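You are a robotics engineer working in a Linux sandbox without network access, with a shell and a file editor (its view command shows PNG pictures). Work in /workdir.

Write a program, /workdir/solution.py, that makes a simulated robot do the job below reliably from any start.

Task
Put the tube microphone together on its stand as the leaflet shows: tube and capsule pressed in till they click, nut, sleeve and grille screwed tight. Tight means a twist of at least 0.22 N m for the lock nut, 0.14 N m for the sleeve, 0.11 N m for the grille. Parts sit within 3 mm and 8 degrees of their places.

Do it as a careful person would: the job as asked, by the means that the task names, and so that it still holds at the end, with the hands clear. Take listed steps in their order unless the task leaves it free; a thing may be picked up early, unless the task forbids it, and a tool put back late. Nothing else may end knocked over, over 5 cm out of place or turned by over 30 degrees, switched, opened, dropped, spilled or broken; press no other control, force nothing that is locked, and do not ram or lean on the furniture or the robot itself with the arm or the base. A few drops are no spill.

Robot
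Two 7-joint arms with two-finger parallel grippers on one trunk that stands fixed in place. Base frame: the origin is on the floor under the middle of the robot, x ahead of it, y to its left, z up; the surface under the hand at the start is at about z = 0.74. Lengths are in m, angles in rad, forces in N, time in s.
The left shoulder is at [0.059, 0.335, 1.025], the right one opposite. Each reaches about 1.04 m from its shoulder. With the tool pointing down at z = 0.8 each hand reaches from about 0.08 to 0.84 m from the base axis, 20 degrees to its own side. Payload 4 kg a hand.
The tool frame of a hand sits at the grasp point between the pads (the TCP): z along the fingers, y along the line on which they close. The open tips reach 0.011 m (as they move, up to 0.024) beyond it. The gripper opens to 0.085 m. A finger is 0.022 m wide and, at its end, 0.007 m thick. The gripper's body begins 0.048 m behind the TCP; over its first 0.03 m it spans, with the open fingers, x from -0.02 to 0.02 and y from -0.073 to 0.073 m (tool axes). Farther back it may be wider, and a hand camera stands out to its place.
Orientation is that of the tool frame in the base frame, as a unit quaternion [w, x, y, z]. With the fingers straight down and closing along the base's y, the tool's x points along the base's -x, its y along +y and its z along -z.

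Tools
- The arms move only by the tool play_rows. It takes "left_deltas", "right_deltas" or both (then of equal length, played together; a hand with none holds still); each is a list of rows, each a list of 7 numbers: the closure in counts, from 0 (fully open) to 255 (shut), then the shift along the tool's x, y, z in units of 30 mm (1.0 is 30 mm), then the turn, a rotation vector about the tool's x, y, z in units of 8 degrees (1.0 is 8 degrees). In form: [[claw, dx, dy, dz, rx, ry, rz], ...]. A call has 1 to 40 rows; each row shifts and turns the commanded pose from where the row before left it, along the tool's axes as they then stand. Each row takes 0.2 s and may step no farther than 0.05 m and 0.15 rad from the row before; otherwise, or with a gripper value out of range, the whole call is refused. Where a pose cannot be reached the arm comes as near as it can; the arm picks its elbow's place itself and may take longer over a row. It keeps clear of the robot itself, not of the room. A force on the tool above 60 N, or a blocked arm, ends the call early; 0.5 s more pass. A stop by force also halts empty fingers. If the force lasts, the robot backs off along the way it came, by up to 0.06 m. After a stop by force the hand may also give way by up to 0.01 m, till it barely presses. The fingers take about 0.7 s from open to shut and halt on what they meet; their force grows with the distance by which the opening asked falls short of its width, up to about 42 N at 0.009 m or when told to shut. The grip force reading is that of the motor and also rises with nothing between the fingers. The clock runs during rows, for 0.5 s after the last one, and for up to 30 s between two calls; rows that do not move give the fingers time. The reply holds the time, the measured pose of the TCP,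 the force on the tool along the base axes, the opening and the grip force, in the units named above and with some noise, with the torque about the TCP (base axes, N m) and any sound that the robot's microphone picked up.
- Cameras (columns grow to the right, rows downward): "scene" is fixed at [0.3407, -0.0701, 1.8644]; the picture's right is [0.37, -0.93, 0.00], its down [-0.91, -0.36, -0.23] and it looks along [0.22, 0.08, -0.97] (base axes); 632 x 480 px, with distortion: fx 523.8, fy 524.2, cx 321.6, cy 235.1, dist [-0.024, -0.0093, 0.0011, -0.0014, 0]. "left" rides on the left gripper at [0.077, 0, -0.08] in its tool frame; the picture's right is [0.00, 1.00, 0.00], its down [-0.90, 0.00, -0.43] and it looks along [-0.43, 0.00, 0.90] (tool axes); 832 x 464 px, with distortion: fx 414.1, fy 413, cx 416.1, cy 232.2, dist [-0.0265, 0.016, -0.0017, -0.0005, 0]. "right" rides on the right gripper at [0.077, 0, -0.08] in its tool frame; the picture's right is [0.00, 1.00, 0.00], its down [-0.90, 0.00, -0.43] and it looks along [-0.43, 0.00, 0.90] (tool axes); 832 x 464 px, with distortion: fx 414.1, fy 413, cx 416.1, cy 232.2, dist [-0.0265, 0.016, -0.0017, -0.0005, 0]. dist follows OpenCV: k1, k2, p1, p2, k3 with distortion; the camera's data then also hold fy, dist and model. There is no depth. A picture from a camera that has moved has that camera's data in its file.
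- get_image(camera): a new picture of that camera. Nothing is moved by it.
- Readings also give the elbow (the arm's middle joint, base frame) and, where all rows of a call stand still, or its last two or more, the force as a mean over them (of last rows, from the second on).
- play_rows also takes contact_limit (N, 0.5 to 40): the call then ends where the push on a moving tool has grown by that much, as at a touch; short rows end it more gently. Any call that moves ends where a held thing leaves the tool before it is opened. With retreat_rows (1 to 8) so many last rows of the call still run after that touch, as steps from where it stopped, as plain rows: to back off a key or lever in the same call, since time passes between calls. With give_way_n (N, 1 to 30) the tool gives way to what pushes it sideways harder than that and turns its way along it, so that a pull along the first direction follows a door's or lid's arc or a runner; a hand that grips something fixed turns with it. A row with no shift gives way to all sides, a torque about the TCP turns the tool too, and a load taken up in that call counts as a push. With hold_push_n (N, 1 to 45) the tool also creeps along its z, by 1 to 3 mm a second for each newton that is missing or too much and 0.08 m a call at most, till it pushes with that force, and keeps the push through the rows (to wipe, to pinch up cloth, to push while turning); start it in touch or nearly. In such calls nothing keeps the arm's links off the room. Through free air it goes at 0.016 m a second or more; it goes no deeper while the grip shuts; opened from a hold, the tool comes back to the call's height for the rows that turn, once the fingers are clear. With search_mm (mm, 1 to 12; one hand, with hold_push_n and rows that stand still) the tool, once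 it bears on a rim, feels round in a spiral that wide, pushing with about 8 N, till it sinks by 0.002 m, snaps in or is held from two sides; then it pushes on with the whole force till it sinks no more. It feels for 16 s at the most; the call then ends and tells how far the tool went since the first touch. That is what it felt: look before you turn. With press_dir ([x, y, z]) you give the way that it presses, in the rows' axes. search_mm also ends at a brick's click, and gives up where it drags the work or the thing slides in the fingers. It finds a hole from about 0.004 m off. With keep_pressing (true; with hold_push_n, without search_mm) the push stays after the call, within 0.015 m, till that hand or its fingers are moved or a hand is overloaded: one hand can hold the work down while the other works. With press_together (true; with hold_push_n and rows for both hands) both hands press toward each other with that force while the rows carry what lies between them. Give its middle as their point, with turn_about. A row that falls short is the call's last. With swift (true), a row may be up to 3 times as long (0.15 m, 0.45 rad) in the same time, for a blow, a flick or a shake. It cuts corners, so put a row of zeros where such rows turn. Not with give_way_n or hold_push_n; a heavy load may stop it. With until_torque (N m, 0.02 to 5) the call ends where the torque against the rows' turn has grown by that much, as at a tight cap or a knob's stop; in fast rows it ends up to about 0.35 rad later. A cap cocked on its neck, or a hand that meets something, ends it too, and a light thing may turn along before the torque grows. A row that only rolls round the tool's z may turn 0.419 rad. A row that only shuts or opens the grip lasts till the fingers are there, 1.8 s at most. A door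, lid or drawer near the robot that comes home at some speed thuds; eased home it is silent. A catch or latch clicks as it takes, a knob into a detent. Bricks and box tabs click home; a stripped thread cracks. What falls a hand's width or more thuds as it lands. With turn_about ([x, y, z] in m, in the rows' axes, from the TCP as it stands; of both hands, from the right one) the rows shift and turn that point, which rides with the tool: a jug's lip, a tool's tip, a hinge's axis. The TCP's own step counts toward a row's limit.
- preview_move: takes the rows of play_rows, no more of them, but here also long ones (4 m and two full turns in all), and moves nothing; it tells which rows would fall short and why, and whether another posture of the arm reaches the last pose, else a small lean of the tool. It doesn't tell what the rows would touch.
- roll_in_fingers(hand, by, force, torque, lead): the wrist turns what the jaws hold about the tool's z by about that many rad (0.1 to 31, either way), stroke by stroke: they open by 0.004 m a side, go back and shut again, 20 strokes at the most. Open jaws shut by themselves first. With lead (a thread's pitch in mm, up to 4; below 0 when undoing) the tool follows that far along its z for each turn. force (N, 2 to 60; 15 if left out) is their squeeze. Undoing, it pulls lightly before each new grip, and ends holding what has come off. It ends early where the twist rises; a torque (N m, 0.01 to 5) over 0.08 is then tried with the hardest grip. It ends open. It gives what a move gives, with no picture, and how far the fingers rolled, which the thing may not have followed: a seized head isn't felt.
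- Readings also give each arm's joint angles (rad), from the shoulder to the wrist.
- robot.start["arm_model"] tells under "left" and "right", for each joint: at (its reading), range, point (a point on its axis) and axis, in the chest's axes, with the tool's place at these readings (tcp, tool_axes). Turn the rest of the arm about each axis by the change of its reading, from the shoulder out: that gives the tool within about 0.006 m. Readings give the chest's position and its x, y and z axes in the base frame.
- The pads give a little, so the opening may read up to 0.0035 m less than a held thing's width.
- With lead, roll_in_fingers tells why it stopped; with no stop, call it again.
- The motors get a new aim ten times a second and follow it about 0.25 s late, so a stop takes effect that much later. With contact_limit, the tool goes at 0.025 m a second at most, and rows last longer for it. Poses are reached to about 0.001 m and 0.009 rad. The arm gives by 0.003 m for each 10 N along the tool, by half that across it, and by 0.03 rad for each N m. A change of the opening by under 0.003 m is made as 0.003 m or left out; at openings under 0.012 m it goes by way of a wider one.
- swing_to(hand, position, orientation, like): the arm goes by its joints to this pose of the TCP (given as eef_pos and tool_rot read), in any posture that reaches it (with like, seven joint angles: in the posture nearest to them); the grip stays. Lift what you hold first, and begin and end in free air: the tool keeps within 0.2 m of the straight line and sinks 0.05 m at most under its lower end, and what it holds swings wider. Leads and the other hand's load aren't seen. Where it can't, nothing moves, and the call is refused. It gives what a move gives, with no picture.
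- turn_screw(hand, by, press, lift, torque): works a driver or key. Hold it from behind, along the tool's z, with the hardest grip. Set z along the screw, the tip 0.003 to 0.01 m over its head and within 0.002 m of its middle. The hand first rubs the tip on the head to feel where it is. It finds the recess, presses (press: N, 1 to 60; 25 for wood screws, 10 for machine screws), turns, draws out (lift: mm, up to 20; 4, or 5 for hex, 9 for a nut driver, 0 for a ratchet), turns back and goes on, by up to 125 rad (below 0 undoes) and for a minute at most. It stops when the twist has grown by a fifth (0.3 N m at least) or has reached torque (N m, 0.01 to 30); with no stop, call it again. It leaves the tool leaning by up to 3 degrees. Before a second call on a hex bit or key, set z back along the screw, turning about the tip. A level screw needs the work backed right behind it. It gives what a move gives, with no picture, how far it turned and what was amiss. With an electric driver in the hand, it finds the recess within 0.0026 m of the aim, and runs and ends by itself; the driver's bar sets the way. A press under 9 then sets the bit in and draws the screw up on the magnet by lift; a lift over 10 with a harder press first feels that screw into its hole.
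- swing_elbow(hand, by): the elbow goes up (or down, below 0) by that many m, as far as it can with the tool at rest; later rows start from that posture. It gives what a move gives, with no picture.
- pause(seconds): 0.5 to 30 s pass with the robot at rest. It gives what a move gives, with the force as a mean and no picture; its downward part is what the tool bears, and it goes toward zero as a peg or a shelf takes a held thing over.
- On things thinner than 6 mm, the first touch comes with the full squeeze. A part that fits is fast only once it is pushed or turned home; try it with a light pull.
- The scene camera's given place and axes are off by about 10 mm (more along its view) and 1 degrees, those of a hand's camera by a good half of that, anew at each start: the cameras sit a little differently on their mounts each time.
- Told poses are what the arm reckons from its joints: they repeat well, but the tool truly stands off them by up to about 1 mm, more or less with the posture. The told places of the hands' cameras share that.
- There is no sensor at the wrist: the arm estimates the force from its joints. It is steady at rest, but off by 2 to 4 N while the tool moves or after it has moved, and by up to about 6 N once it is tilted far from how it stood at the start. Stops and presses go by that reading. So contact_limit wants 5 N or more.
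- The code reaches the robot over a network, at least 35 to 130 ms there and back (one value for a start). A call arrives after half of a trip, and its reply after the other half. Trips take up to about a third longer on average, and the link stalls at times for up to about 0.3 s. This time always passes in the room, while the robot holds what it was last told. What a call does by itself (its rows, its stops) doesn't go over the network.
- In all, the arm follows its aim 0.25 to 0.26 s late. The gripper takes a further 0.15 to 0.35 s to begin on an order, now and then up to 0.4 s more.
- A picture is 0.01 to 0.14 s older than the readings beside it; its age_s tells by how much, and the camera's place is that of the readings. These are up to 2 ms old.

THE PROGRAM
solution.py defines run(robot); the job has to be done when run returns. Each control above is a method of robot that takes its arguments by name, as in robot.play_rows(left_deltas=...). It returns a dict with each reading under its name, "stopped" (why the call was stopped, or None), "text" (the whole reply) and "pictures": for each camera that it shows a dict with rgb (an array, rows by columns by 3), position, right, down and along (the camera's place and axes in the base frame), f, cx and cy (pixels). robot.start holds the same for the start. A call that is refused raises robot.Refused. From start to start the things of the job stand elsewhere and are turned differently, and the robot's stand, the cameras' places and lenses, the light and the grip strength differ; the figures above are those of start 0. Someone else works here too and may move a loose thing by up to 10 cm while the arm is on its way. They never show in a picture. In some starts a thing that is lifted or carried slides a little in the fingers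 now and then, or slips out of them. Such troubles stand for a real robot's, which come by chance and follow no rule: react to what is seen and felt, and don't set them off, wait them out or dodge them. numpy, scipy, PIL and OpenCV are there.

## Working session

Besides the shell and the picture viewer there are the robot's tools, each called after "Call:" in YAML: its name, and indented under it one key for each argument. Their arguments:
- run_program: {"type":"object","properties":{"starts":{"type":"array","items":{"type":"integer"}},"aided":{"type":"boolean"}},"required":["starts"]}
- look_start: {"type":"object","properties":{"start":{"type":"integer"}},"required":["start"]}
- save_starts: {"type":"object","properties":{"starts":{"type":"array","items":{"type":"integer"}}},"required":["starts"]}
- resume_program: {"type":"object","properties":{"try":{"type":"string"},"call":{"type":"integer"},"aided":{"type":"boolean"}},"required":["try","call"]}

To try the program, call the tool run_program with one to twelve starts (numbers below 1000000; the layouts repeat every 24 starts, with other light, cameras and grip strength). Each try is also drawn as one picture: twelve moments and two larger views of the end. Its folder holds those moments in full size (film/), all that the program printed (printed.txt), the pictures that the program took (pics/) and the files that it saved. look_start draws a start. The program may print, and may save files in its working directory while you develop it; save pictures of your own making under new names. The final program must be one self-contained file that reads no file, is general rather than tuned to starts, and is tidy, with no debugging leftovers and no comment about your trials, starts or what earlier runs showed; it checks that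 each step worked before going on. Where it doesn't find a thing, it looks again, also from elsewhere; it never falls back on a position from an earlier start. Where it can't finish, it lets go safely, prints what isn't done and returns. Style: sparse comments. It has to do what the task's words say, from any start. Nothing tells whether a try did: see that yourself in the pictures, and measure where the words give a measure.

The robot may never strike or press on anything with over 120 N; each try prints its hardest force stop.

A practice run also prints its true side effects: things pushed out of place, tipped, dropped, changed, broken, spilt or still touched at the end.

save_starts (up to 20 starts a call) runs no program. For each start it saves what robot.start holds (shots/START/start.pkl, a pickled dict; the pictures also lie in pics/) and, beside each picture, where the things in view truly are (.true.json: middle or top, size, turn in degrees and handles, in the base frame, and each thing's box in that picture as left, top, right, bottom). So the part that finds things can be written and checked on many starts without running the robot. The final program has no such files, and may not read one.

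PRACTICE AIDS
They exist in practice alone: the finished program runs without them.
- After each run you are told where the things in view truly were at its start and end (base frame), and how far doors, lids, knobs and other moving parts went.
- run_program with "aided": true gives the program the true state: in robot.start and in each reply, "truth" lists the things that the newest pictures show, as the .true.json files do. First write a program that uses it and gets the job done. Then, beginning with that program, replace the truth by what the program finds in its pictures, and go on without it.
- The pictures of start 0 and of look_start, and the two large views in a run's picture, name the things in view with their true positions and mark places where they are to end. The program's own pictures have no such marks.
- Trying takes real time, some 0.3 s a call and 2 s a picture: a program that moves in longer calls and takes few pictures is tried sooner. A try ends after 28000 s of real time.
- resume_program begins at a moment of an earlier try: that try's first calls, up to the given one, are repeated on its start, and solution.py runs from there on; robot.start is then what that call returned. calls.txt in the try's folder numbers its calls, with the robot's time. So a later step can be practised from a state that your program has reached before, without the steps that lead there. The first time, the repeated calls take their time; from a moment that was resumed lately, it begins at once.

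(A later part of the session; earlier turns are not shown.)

```bash
cd /workdir && cat src/40_arm.py
```

```text
# ---------------------------------------------------------------- arms

OPEN = 0.085
CAMERA = frame((0.077, 0, -0.08), turn(Y * -25.5 * DEG) @ turn(Z * 90 * DEG))
DOWN = turn(Y * np.pi)
ROOM = (Solids.one(frame((0, 0, 0.6)), (0.14, 0.38, 0.34))            # the trunk
        + Solids.one(frame((1.4, 0, 1)), (0.32, 2, 1))                 # the wall
        + Solids.one(frame((0.7, -1.1, 0.45)), (0.6, 0.5, 0.5)))       # the shelf beside the table


def rotations(axis, angle):
    k = np.cross(np.eye(3), axis)
    angle = np.asarray(angle)[..., None, None]
    return np.eye(3) + np.sin(angle) * k + (1 - np.cos(angle)) * (k @ k)


def times(matrix, vector):
    return (matrix @ np.asarray(vector)[..., None])[..., 0]


def dot(a, b):
    return (a * b).sum(-1)


def wrapped(angle):
    return (angle + np.pi) % (2 * np.pi) - np.pi


def angle_about(axis, a, b):
    return np.arctan2(dot(np.cross(a, b), axis), dot(a, b) - dot(a, axis) * dot(b, axis))


def angle_giving(m, axis, u, value, sign):
    """The turn of u about the axis after which its dot product with m has the value."""
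    fixed = dot(m, axis) * dot(u, axis)
    a, b = dot(m, u) - fixed, dot(m, np.cross(axis, u))
    ratio = (value - fixed) / np.hypot(a, b)
    return wrapped(np.arctan2(b, a) + sign * np.arccos(np.where(np.abs(ratio) <= 1, ratio, np.nan)))


class Chain:
    """Kinematics of one arm."""
    SWIVELS = np.repeat(np.linspace(-2.1, 2.1, 15), 2)
    FLIPS = np.tile([1, -1], 15)

    def __init__(self, start, side):
        model = start["arm_model"][side]
        moved = frame(start["chest position"], turn(turn_of(np.array(start["chest axes"]).T)))
        self.points, self.axes, self.limits = np.zeros((7, 3)), np.zeros((7, 3)), np.array(model["range"])
        for j, (point, axis, angle) in enumerate(zip(model["point"], unit(model["axis"]), model["at"])):
            self.points[j], self.axes[j] = apply(moved, point), moved[:3, :3] @ axis
            moved = moved @ frame(point) @ spin(axis, -angle) @ frame(-np.array(point))
        self.tool = moved @ frame(model["tcp"], turn(turn_of(np.array(model["tool_axes"]).T)))
        self.shoulder = self.points[0] + self.axes[0] * dot(self.points[1] - self.points[0], self.axes[0])
        self.wrist = apply(inv(self.tool), self.points[5])

    def forward(self, q):
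        """Tool poses and joint places for postures."""
        axes, shift, joints = np.eye(3), np.zeros(q.shape[:-1] + (3,)), []
        for j in range(7):
            joints.append(times(axes, self.points[j]) + shift)
            axes = axes @ rotations(self.axes[j], q[..., j])
            shift = joints[-1] - times(axes, self.points[j])
        tool = np.zeros(q.shape[:-1] + (4, 4))
        tool[..., :3, :3], tool[..., :3, 3] = axes @ self.tool[:3, :3], times(axes, self.tool[:3, 3]) + shift
        tool[..., 3, 3] = 1
        return tool, np.stack(joints, -2)

    def inverse(self, tools):
        """For each tool pose one posture for each elbow swivel and wrist flip; nan where there is none."""
        p, a = self.points, self.axes
        aim = (times(tools[..., :3, :3], self.wrist) + tools[..., :3, 3] - self.shoulder)[..., None, :]
        swivel = rotations(a[2], self.SWIVELS)
        fore, upper = p[5] - p[3], p[3] - p[2] - times(swivel.swapaxes(1, 2), self.shoulder - p[2])
        q4 = angle_giving(upper, a[3], fore, (dot(aim, aim) - dot(fore, fore) - dot(upper, upper)) / 2, 1)
        elbow = swivel @ rotations(a[3], q4)
        reach = times(elbow, fore) + times(swivel, upper)
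        q2 = angle_giving(Z, a[1], reach, aim[..., 2], np.sign(a[1, 1]))
        q1 = angle_about(a[0], times(rotations(a[1], q2), reach), aim)
        arm = rotations(a[0], q1) @ rotations(a[1], q2) @ elbow
        rest = arm.swapaxes(-1, -2) @ (tools[..., None, :3, :3] @ self.tool[:3, :3].T)
        last = times(rest, a[6])
        q6 = angle_giving(a[4], a[5], a[6], dot(last, a[4]), self.FLIPS)
        q5 = angle_about(a[4], times(rotations(a[5], q6), a[6]), last)
        roll = (rotations(a[4], q5) @ rotations(a[5], q6)).swapaxes(-1, -2) @ rest
        q7 = angle_about(a[6], a[5], times(roll, a[5]))
        return np.stack(np.broadcast_arrays(q1, q2, self.SWIVELS, q4, q5, q6, q7), -1)

    def bent(self, q, places):
        """Postures near the given ones that bring the TCP to the places."""
        for _ in range(6):
            tools = self.forward(q[:, None] + np.vstack([np.zeros(7), 1e-4 * np.eye(7)]))[0][..., :3, 3]
            slope = (tools[:, 1:] - tools[:, :1]) / 1e-4
            pull = np.linalg.solve(slope.swapaxes(1, 2) @ slope + 1e-3 * np.eye(3), (places - tools[:, 0])[..., None])
            q = np.clip(q + np.clip((slope @ pull)[..., 0], -0.4, 0.4), *(self.limits + [0.15, -0.15]).T)
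        return q

    def strain(self, q):
        """How awkward postures are: near a limit, stretched out or with the wrist in line."""
        room = np.minimum(q - self.limits[:, 0], self.limits[:, 1] - q)
        cost = (np.maximum(0.5 - room, 0) ** 2).sum(-1) * 8 + 0.15 * q[..., 2] ** 2
        cost += 3 * np.maximum(0.8 - q[..., 3], 0) + 2 * np.maximum(0.3 - np.abs(q[..., 5]), 0)
        return np.where(room.min(-1) > 0.13, cost, np.inf)


def gripper_balls(width):
    """Balls (x, y, z, radius) that cover the gripper with its camera; the first 24 are the pads."""
    half, tip = width / MM / 2, fingertip(width) / MM
    balls = [(x, side * (half + 3.5), tip - z, 3.5) for side in (1, -1) for x in (-7.5, 0, 7.5) for z in (3.5, 11, 20, 32)]
    for side in (1, -1):
        balls += [(0, side * (half + 8), tip - z, 8.5) for z in (22, 32)]
        balls += [(x, side * (half + 13), tip - 47, 12) for x in (-5, 5)]
        balls += [(0, side * (half + 22), tip - 58, 16), (0, side * (half / 2 + 32), -68, 22), (0, side * 26, -68, 23)]
        balls += [(62, side * 22, -160, 40)]
    balls += [(0, 0, -70, 24), (0, 0, -104, 44), (0, 0, -135, 46), (85, 0, -92, 32), (70, 0, -125, 32)]
    balls += [(0, 0, z, 54) for z in (-175, -220, -265, -310)]
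    return np.array(balls) * MM


def spread_over(tools, balls):
    return np.einsum("...ij,nj->...ni", tools[..., :3, :3], balls[:, :3]) + tools[..., None, :3, 3]


def link(a, b, radius):
    along = unit(b - a)
    across = unit(np.cross(along, np.eye(3)[np.abs(along).argmin()]))
    pose = frame((a + b) / 2, np.array([across, np.cross(along, across), along]).T)
    return Solids.one(pose, (radius, radius, norm(b - a) / 2 + radius * 0.8), True)


def between(a, b, step):
    return np.linspace(a, b, int(np.abs(b - a).max() / step) + 2)


class Hand:
    """One arm with its gripper and camera. Poses are in the frame in which its pictures are told."""

    def __init__(self, robot, side):
        self.robot, self.side, self.reading = robot, side, robot.start
        self.chain = Chain(robot.start, side)
        self.mount, self.claw, self.sounds = np.eye(4), 0, ""
        self.offsets, self.load = [], np.zeros((0, 4))
        self.note_offset(robot.start["pictures"][side])
        self.other, self.aim, self.doubt = None, self.told(), 1

    def note_offset(self, picture):
        self.offsets.append(picture["position"] - apply(self.told(), CAMERA[:3, 3]))

    def read(self, name):
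        return np.array(self.reading[f"{self.side}_{name}"])

    def told(self):
        return frame(self.read("eef_pos"), Rotation.from_quat(np.roll(self.read("tool_rot"), -1)).as_matrix())

    @property
    def pose(self):
        return shifted(self.told(), np.mean(self.offsets, 0))

    @property
    def posture(self):
        return self.read("joint angles")

    @property
    def width(self):
        return float(np.clip(self.read("gripper_width"), 0, OPEN))

    def call(self, control, **arguments):
        self.reading = self.other.reading = getattr(self.robot, control)(**arguments)
        return self.reading

    def solids(self):
        joints, pose, half = self.chain.forward(self.posture)[1], self.pose, self.width / 2
        tip = fingertip(self.width)
        hand = Solids.one(frame((0, 0, -0.063)), (0.02, half / 2 + 0.052, 0.015))
        hand += Solids.one(frame((0.065, 0, -0.15)), (0.04, 0.05, 0.045))
        for side in (1, -1):
            hand += Solids.one(frame((0, side * (half + 0.0035), tip - 0.0188)), (0.011, 0.0035, 0.0188))
            hand += Solids.one(frame((0, side * (half + 0.008), tip - 0.027)), (0.008, 0.007, 0.014))
            hand += Solids.one(frame((0, side * (half + 0.018), tip - 0.052)), (0.016, 0.019, 0.014))
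        arm = link(joints[1], joints[3], 0.06) + link(joints[3], joints[5], 0.05)
        return hand.at(pose) + arm + link(joints[5], apply(pose, (0, 0, -0.115)), 0.046)

    def camera_solid(self):
        return Solids.one(self.pose @ frame((0.085, 0, -0.092)), (0.025, 0.025, 0.025))

    # ------------------------------------------------------------ planning

    def arm_gap(self, joints, solids):
        """Least distance of upper arm and forearm from the solids and the table."""
        shares = np.linspace(0, 1, 6)[:, None]
        elbow = joints[..., None, 3, :]
        points = np.concatenate([elbow + (joints[..., None, 1, :] - elbow) * shares[:4],
                                 elbow + (joints[..., None, 5, :] - elbow) * shares], -2)
        return np.minimum(solids.distance(points), points[..., 2] - TABLE - 0.01).min(-1) - 0.06

    def gap(self, q, solids):
        """Least distance of arm, gripper and load from the solids and from what may lie on the table."""
        tools, joints = self.chain.forward(q)
        balls = np.vstack([gripper_balls(self.width)[::-1][:30], gripper_balls(self.width)[:24:4], self.load])
        points = spread_over(tools, balls)
        hand = np.minimum(solids.distance(points), points[..., 2] - TABLE - 0.005) - balls[:, 3]
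        return np.minimum(hand.min(-1), self.arm_gap(joints, solids))

    def rate(self, paths, solids):
        """Cost of each straight path of tool poses, and the best posture in which to start it."""
        q = self.chain.inverse(paths)
        cost = self.chain.strain(q).max(1)
        jump = np.nan_to_num(np.abs(np.diff(q, axis=1)).max((1, 3), initial=0), nan=9)
        cost += np.where(jump < 1.0, jump, np.inf) + 0.06 * np.nan_to_num(np.abs(q[:, 0] - self.posture)).sum(-1)
        order = np.argsort(cost, axis=1)[:, :5]
        cost = np.take_along_axis(cost, order, 1)
        q = np.take_along_axis(q, order[:, None, :, None], 2).swapaxes(1, 2)
        live = np.isfinite(cost)
        gap = self.arm_gap(self.chain.forward(q[live][:, [0, -1]])[1], solids).min(1)
        cost[live] += np.where(gap > 0.015, 25 * np.maximum(0.06 - gap, 0), np.inf)
        best = cost.argmin(1)
        return cost[np.arange(len(cost)), best], q[np.arange(len(cost)), best, 0]

    def route(self, goal, solids):
        """Postures from here to the goal between which the joints can go straight."""
        ends = np.array([self.posture, goal])
        near_ends = self.gap(ends, solids) - 0.003

        def free(a, b):
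            q = between(a, b, 0.04)
            away = np.abs(q[:, None] - ends).max(2)
            return (self.gap(q, solids) > np.minimum((near_ends + 0.04 * away).min(1), 0.025)).all()

        def shortened(path):
            short, at = [], 0
            while at < len(path) - 1:
                at = next(j for j in range(len(path) - 1, at, -1) if j == at + 1 or free(path[at], path[j]))
                short.append(path[at])
            return short

        if free(*ends):
            return [goal]
        shares = np.array([0.06, 0.28, 0.5, 0.72, 0.94])[:, None]
        a, b = self.chain.forward(ends)[0][:, :3, 3]
        for lift, back in sorted(itertools.product((0, 0.025, 0.05, 0.08, 0.12, 0.18), (0, 0.06, 0.12)), key=sum):
            places = a + (b - a) * shares + Z * lift - X * back * np.sin(np.pi * shares)
            path = [ends[0], *self.chain.bent(ends[0] + (ends[1] - ends[0]) * shares, places), goal]
            if all(map(free, path, path[1:])):
                return shortened(path)
        chance = np.random.default_rng(0)
        trees = [[[ends[0]]], [[ends[1]]]]
        for k in range(1500):
            own, far = trees[k % 2], trees[1 - k % 2]
            wish = ends[0] + (ends[1] - ends[0]) * chance.uniform(-0.1, 1.1, 7) + chance.normal(0, 0.3 + k / 1500, 7)
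            wish = np.clip(wish - np.eye(7)[1] * chance.uniform(0, 0.4), *(self.chain.limits + [0.2, -0.2]).T)
            branch = min(own, key=lambda path: norm(path[-1] - wish))
            wish = branch[-1] + (wish - branch[-1]) * min(1, chance.uniform(0.3, 2) / norm(wish - branch[-1]))
            if not free(branch[-1], wish):
                continue
            own.append(branch + [wish])
            meeting = min(far, key=lambda path: norm(path[-1] - wish))
            if free(wish, meeting[-1]):
                return shortened((own[-1] + meeting[::-1])[::-1 if k % 2 else 1])
        raise Trouble(f"no free way for the {self.side} arm")

    # ------------------------------------------------------------ moving

    def swing(self, pose, posture):
        place = pose[:3, 3] - np.mean(self.offsets, 0)
        try:
            reply = self.call("swing_to", hand=self.side, position=place.tolist(), like=posture.tolist(),
                              orientation=np.roll(Rotation.from_matrix(pose[:3, :3]).as_quat(), 1).tolist())
        except self.robot.Refused as refusal:
            raise Trouble(f"the {self.side} arm cannot swing there: {refusal}")
        self.aim, self.doubt = frame(place, pose[:3, :3]), 0
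        if reply["stopped"]:
            self.lose_aim()
            raise Trouble(f"the {self.side} arm was stopped: {reply['stopped']}")

    def travel(self, pose, posture, solids):
        """Goes by the joints, in legs that each keep the tool near a straight line."""
        corners = [self.posture] + self.route(posture, solids)
        for a, b in zip(corners, corners[1:]):
            q = between(a, b, 0.05)
            tools = self.chain.forward(q)[0]
            at = 0
            while at < len(q) - 1:
                at = next(j for j in range(len(q) - 1, at, -1) if self.near_line(tools[at:j + 1, :3, 3]))
                self.swing(pose if b is corners[-1] and at == len(q) - 1 else tools[at], q[at])

    @staticmethod
    def near_line(points):
        stray = norm(points - np.linspace(points[0], points[-1], len(points))).max()
        return stray < 0.15 and points[:, 2].min() > points[[0, -1], 2].min() - 0.03

    def lose_aim(self):
        self.aim, self.doubt = self.told(), 0.5

    def play(self, steps, **options):
        """Plays steps (shift and turn, in the tool's axes) and keeps track of the pose that is commanded."""
        rows = [[float(self.claw), *map(float, step[:3] / 0.03), *map(float, step[3:] / (8 * DEG))] for step in steps]
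        reply = self.call("play_rows", **{f"{self.side}_deltas": rows}, **options)
        for step in steps:
            self.aim = self.aim @ nudge(step)
        if reply["stopped"] or set(options) - {"contact_limit"} or apart(self.aim, self.told())[0] > 5 * MM:
            self.lose_aim()
        elif np.any(steps):
            self.aim = part_way(self.aim, self.told(), self.doubt)
            self.doubt /= 1 + self.doubt
        return reply

    def steps_to(self, goal, step):
        here = shifted(self.aim, np.mean(self.offsets, 0))
        way, twist = goal[:3, 3] - here[:3, 3], turn_of(here[:3, :3].T @ goal[:3, :3])
        count = int(np.clip(np.ceil(max(norm(way) / step, norm(twist) / 0.1)), 1, 38))
        return [np.r_[way @ here[:3, :3] @ turn(twist * k / count), twist] / count for k in range(count)]

    def slide(self, goal, step=0.02, **options):
        """Straight to a pose; tells why it was stopped, if it was."""
        return self.play(self.steps_to(goal, step), **options)["stopped"]

    def move(self, goal, step=0.02, within=3 * MM):
        stopped, aim = self.slide(goal, step), goal
        for _ in range(4):
            if stopped or apart(self.pose, goal)[0] < within:
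                break
            aim = shifted(aim, 0.4 * np.clip(goal[:3, 3] - self.pose[:3, 3], -3 * MM, 3 * MM))
            stopped = self.slide(aim)
        off, askew = apart(self.pose, goal)
        if stopped or off > 4 * MM or askew > 0.05:
            raise Trouble(f"the {self.side} hand did not get to its place: {stopped or 'out of reach'}")

    def grip(self, width):
        claw = int(round(255 * (1 - np.clip(width / OPEN, 0, 1))))
        if claw != self.claw:
            self.claw = claw
            self.play([np.zeros(6)])

    def picture(self):
        picture = self.robot.get_image(camera=self.side)["pictures"][self.side]
        self.note_offset(picture)
        view = View(picture, self.mount, self.solids() + self.other.solids() + self.other.camera_solid())
        view.tool = view.told @ inv(CAMERA)
        return view
```

```bash
cd /workdir && cat src/50_plan.py src/60_job.py
```

```text
# ---------------------------------------------------------------- the bench and what the hands can do on it

class Part:
    """How a part is gripped and where it belongs on the base (mm)."""

    def __init__(self, radius, low, bite, length, x, seat, sinks):
        self.radius, self.low, self.bite, self.length = radius * MM, low * MM, bite * MM, length * MM
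        self.seat, self.sinks = frame((x * MM, 0, seat * MM)), sinks * MM

    def grasp(self, lean, lying=False):
        """The tool's pose in the part's frame; at no lean it points down the part's axis."""
        sin, cos = abs(np.sin(lean)), np.cos(lean)
        bite = min(self.bite, (self.radius - 2 * MM - 11 * MM * abs(cos)) / sin) if lying else self.bite
        height = self.low + bite * abs(cos) + 11 * MM * sin
        return frame(Z * height) @ spin(Y, lean) @ frame(axes=DOWN) @ frame(Z * (bite - fingertip(2 * self.radius)))


PARTS = {
    "ring": Part(14, 2, 8, 10, 0, 26, 8),
    "mount": Part(26.5, 12.5, 8, 25, 0, 36, 20),
    "nut": Part(14, 3, 9, 18, POST, 48, 8),
    "body": Part(23, 25, 8, 46, 0, 39, 22),
    "tube": Part(10.5, 22, 9, 57, 0, 77, 8),
    "sleeve": Part(23, 38, 16, 86, 0, 75, 59),
    "capsule": Part(12, 9.5, 9, 29, 0, 155, 6),
    "grille": Part(23, 8, 16, 58, 0, 153, 31),
    "filter": Part(6, 80, 12, 212, SOCKET, 17, 22),
}
KEYED = {"mount": (0,), "filter": (0, np.pi)}
STAND_OFF = 0.08


class Bench:
    """Where the things are: loose ones in the room's frame, fitted ones on the base."""

    def __init__(self):
        self.poses, self.fitted = {}, {}

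    def shape(self, name):
        if name != "base":
            return SHAPES[name]
        rig = Shape().join(SHAPES["base"], np.eye(4))
        for part, seat in self.fitted.items():
            rig.join(SHAPES[part], seat)
        return rig

    def pose(self, name):
        return self.poses["base"] @ self.fitted[name] if name in self.fitted else self.poses[name]

    def seat(self, name):
        return self.poses["base"] @ PARTS[name].seat

    def names(self, without):
        return [name for name in [*self.poses, *self.fitted] if name not in without]

    def hulls(self, *without):
        return sum((SHAPES[name].hull.at(self.pose(name)) for name in self.names(without)), Solids())

    def screens(self, *without):
        without += tuple(self.fitted) if "base" in without else ()
        return sum((SHAPES[name].solids.at(self.pose(name)) for name in self.names(without)), Solids())


def is_lying(pose):
    return abs(pose[2, 2]) < 0.5


def level(pose):
    """The same lying pose with its y axis level and its x axis up."""
    side = unit(np.cross(pose[:3, 2], Z))
    return frame(pose[:3, 3], np.array([np.cross(side, pose[:3, 2]), side, pose[:3, 2]]).T)


def backed(tools, by):
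    return tools @ frame(-Z * by)


def raised(tools, by):
    return frame(Z * by) @ tools


def clearance(paths, width, solids):
    """For each path of tool poses, the least gap of the gripper to the solids, and to the table."""
    balls = gripper_balls(width)
    points = spread_over(paths, balls)
    table = (points[..., 2] - balls[:, 3] - TABLE).min((1, 2))
    gap = np.full(len(paths), -1.0)
    live = table > 0
    if live.any():
        margins = np.where(np.arange(len(balls)) < 24, 0, 2 * MM)
        gap[live] = (solids.distance(points[live]) - balls[:, 3] - margins).min((1, 2))
    return gap


def crowding(gap):
    return np.where(gap > 0.5 * MM, 3 * np.maximum(1 - gap / (10 * MM), 0) ** 2, np.inf)


def rated(hand, paths, cost, solids):
    """Adds the arm's cost to that of the paths; also gives the postures to start them in."""
    postures, live = np.zeros((len(paths), 7)), np.isfinite(cost)
    cost = cost.copy()
    if live.any():
        arm, postures[live] = hand.rate(paths[live], solids)
        cost[live] += arm
    return cost, postures


class Move:
    """A tool pose with the opening and the posture in which to go for it."""

    def __init__(self, cost, tool, opening, posture):
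        self.cost, self.tool, self.opening, self.posture = cost, tool, opening, posture


def rate_reaches(hand, tools, width, own, others, gaps=(24, 14, 8)):
    """Rates tool poses as places to shut or open the fingers on a thing, coming or going along the tool's z."""
    sweeps = np.stack([backed(tools, by) for by in (0, 0.012, 0.03, 0.055, STAND_OFF)], 1)
    costs = []
    for gap in gaps:
        opening = min(width + gap * MM, OPEN)
        costs.append(crowding(np.minimum(clearance(sweeps, opening, others), clearance(sweeps, opening, own) + 3 * MM))
                     + 0.5 * (1 - gap / max(gaps)) ** 2)
    shut = crowding(clearance(sweeps[:, :1], width, others) + 2 * MM)
    openings = np.minimum(width + np.array(gaps)[np.argmin(costs, 0)] * MM, OPEN)
    return np.maximum(np.min(costs, 0), shut), openings


def rate_picks(hand, bench, name, pose, lean, turns):
    """A Move for each turn about the part's axis from which it may be picked up."""
    part, others = PARTS[name], bench.hulls(name, *(["holder"] if name == "filter" else [])) + ROOM
    tools = np.array([pose @ spin(Z, angle) @ part.grasp(lean, is_lying(pose)) for angle in turns])
    cost, openings = rate_reaches(hand, tools, 2 * part.radius, SHAPES[name].hull.at(pose), others)
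    paths = np.stack([backed(tools, STAND_OFF), backed(tools, STAND_OFF / 2), tools, raised(tools, 0.05)], 1)
    cost, postures = rated(hand, paths, cost, others)
    return [Move(*row) for row in zip(cost, tools, openings, postures)]


def rate_places(hand, bench, name, target, grasp, turns, rise):
    """A Move for each turn about the part's axis with which it may be lowered to the target."""
    others = bench.hulls(name) + ROOM
    tools = np.array([target @ spin(Z, angle) @ grasp for angle in turns])
    cost, openings = rate_reaches(hand, tools, 2 * PARTS[name].radius, SHAPES[name].hull.at(target), others, (14, 8))
    paths = np.stack([raised(tools, rise), raised(tools, rise / 2), tools, backed(tools, 0.05)], 1)
    cost = cost + crowding(clearance(paths[:, :2], 2 * PARTS[name].radius, others))
    cost, postures = rated(hand, paths, cost, others)
    return [Move(*row) for row in zip(cost, tools, openings, postures)]


def cheapest(moves):
    return min(moves, key=lambda move: move.cost)


ROUND = np.arange(24) * 15 * DEG


def plan_transfer(hands, bench, name, pose, target, rise):
    """The best (cost, hand, grasp, pick, place) that brings a part from its pose to the target."""
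    lying, plans = is_lying(pose), []
    leans = (45, 60, 75, 90, 105) if lying else (60, 75, 90) if name == "filter" else (0, 10, 20, 35, 50, 70)
    for hand, lean in itertools.product(hands, sorted({sign * a * DEG for a in leans for sign in (1, -1)})):
        grasp = PARTS[name].grasp(lean, lying)
        liking = 0.8 * abs(abs(lean) - (75 * DEG if lying or name == "filter" else 0))
        if lying:
            picks = rate_picks(hand, bench, name, level(pose), lean, [0 if lean > 0 else np.pi])
        else:
            picks = rate_picks(hand, bench, name, pose, lean, ROUND)
        if not np.isfinite(cheapest(picks).cost):
            continue
        places = rate_places(hand, bench, name, target, grasp, ROUND, rise)
        if name in KEYED:
            pairs = [(pick, places[(k + round(angle / ROUND[1])) % len(ROUND)])
                     for k, pick in enumerate(picks) for angle in KEYED[name]]
        else:
            pairs = [(cheapest(picks), cheapest(places))]
        plans += [(pick.cost + place.cost + liking, hand, lean, pick, place) for pick, place in pairs]
    return min(plans, key=lambda plan: plan[0], default=(np.inf,))


def rate_looks(hand, bench, point, distance, tilts, without):
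    """Moves that point the hand's camera at a point, and the directions from which they see it."""
    tools = []
    for tilt, way in [(t * DEG, w) for t in tilts for w in (ROUND[::2] if t else [0])]:
        tipped = turn(np.array([np.cos(way), np.sin(way), 0]) * tilt)
        tools += [frame(point, tipped @ turn(Z * roll) @ DOWN) @ frame(-Z * distance) @ inv(CAMERA) for roll in ROUND[::2]]
    tools, solids = np.array(tools), bench.hulls() + ROOM
    cost = crowding(clearance(tools[:, None], OPEN, solids + Solids.one(frame(Z * (TABLE - 0.1)), (2, 2, 0.12))) / 3 - 5 * MM)
    screens = bench.screens(*without)
    around = point + 0.015 * np.array([X, Y, -X, -Y, Z])
    cost += [2 * screens.hide(around, (tool @ CAMERA)[:3, 3]).mean() if np.isfinite(c) else 0 for tool, c in zip(tools, cost)]
    cost, postures = rated(hand, tools[:, None], cost, solids)
    return [Move(c, tool, OPEN, q) for c, tool, q in zip(cost, tools, postures) if np.isfinite(c)]


# ---------------------------------------------------------------- the job

def balls_on(name):
    """Small balls (x, y, z, radius) spread over a part's surface."""
    points = np.vstack([SHAPES[name].edges, SHAPES[name].skin])[:, :3]
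    points = points[np.unique(np.round(points / 0.02), axis=0, return_index=True)[1]]
    return np.c_[points, np.full(len(points), 4 * MM)]


class Job:
    def __init__(self, robot):
        self.robot, self.bench = robot, Bench()
        self.hands = [Hand(robot, side) for side in HANDS]
        self.hands[0].other, self.hands[1].other = self.hands[::-1]
        self.parked = set()

    # ------------------------------------------------------------ getting about

    def obstacles(self, hand, *without):
        return self.bench.hulls(*without) + ROOM + hand.other.solids() + hand.other.camera_solid()

    def park(self, hand):
        if hand.side not in self.parked:
            place = (0.27, 0.52 if hand.side == "left" else -0.52, 1.1)
            tools = np.array([frame(place, turn(Z * angle) @ DOWN) for angle in ROUND[::3]])
            cost, postures = hand.rate(tools[:, None], ROOM)
            hand.travel(tools[cost.argmin()], postures[cost.argmin()], self.obstacles(hand))
            self.parked.add(hand.side)

    def go(self, hand, tool, posture):
        self.park(hand.other)
        self.parked.discard(hand.side)
        hand.travel(tool, posture, self.obstacles(hand))

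    def look(self, hand, move):
        self.go(hand, move.tool, move.posture)
        return hand.picture()

    # ------------------------------------------------------------ seeing

    def fit(self, name, pose, views, spread, about=None, without=(), reaches=(3, 2, 2, 1.5, 1.5)):
        return refine(self.bench.shape(name), pose, views, spread, about, self.bench.screens(name, *without), reaches)

    def calibrate(self, hand):
        """Learns from three views of the base how the hand's camera sits."""
        views = []
        for tilts in ((0, 15, 25), (0, 15, 25), (35, 45)):
            middle = apply(self.bench.poses["base"], (DISC * MM, 0, 0.02))
            moves = rate_looks(hand, self.bench, middle, 0.23, tilts, ("base",))
            for move, view in itertools.product(moves, views):
                move.cost += 1.5 * (np.pi - apart(move.tool, view.tool)[1]) / len(views)
            views.append(self.look(hand, cheapest(moves)))
        hand.mount, self.bench.poses["base"], support = calibrate(views, self.bench.poses["base"])
        return views, support

    def fit_loose(self, name, views, reach):
        pose, shape, screens = self.bench.poses[name], self.bench.shape(name), self.bench.screens(name)
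        middle = apply(pose, Z * PARTS[name].length / 2) if name in PARTS else pose[:3, 3]
        turns = is_lying(pose) or name in ("base", *KEYED)
        poses = turned_about(pose, middle, np.array([-6, -3, 0, 3, 6]) * DEG if turns else [0])
        pose = seek(shape, poses, views, grid(reach, MM), screens)[0]
        tilt = 0.02 if name == "filter" else 0.05 if name == "tube" else 1e-4
        spread = (0.004, 0.004, 0.0005, tilt, tilt, 0.08 if turns else 1e-4)
        self.bench.poses[name], support = self.fit(name, pose, views, spread, frame(middle))
        return support

    def fit_held(self, hand, name, view):
        pose = view.tool @ hand.held
        about = view.tool @ frame(Z * (fingertip(hand.width) - 0.01))
        pose, support = self.fit(name, pose, [view], (0.002, 2e-4, 0.003, 0.004, 0.02, 0.004), about,
                                 reaches=(6, 4, 3, 2, 2, 1.5, 1.5))
        return inv(view.tool) @ pose, support

    # ------------------------------------------------------------ handling

    def pick(self, hand, name, move, squeeze):
        part, poses = PARTS[name], self.bench.poses
        resting = level if is_lying(poses[name]) else np.array
        grasp = inv(resting(poses[name])) @ move.tool
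        hand.grip(OPEN)
        self.go(hand, backed(move.tool, STAND_OFF), move.posture)
        views = [hand.picture()]
        self.fit_loose(name, views, 6 * MM)
        hand.move(backed(resting(poses[name]) @ grasp, 0.04))
        views.append(hand.picture())
        self.fit_loose(name, views, MM)
        hand.grip(move.opening)
        tool = resting(poses[name]) @ grasp
        stopped = hand.slide(tool, contact_limit=8)
        if stopped:
            raise Trouble(f"the hand touched something on its way to the {name}")
        hand.move(tool, within=0.8 * MM)
        hand.grip(2 * part.radius - squeeze)
        if abs(hand.width + MM - 2 * part.radius) > 4 * MM:
            raise Trouble(f"the fingers did not shut on the {name}")
        hand.held = inv(hand.pose) @ poses.pop(name)
        hand.held[1, 3] -= apply(hand.held, Z * part.low)[1]
        balls = balls_on(name)
        hand.load = np.c_[apply(hand.held, balls[:, :3]), balls[:, 3]]
        hand.move(raised(hand.pose, 0.05), step=0.012, within=4 * MM)

    def hover(self, hand, name, move, rise):
        """Brings the held part over its seat, looks, and gives the tool pose at which it is seated."""
        part, poses = PARTS[name], self.bench.poses
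        self.go(hand, raised(move.tool, rise), move.posture)
        views = []
        for height in (part.sinks + 0.012, part.sinks + 0.003):
            view = hand.picture()
            hand.held = self.fit_held(hand, name, view)[0]
            view.blockers += SHAPES[name].solids.at(view.tool @ hand.held)
            views.append(view)
            self.fit_loose("base", views, 3 * MM)
            tool = self.seating(name, hand, move.tool)
            hand.move(raised(tool, height), step=0.012, within=0.8 * MM)
        return tool

    def seating(self, name, hand, near):
        """The tool pose, near a given one, at which the held part is on its seat."""
        seat = self.bench.seat(name)
        angle = heading((inv(seat) @ near @ hand.held)[:3, 0])
        if name in KEYED:
            angle = min(KEYED[name], key=lambda option: abs(wrapped(option - angle)))
        return seat @ spin(Z, angle) @ inv(hand.held)

    def release(self, hand, name, opening):
        self.bench.fitted[name] = PARTS[name].seat
        hand.grip(opening)
        hand.load = np.zeros((0, 4))
        hand.move(backed(hand.pose, 0.05), within=5 * MM)
```

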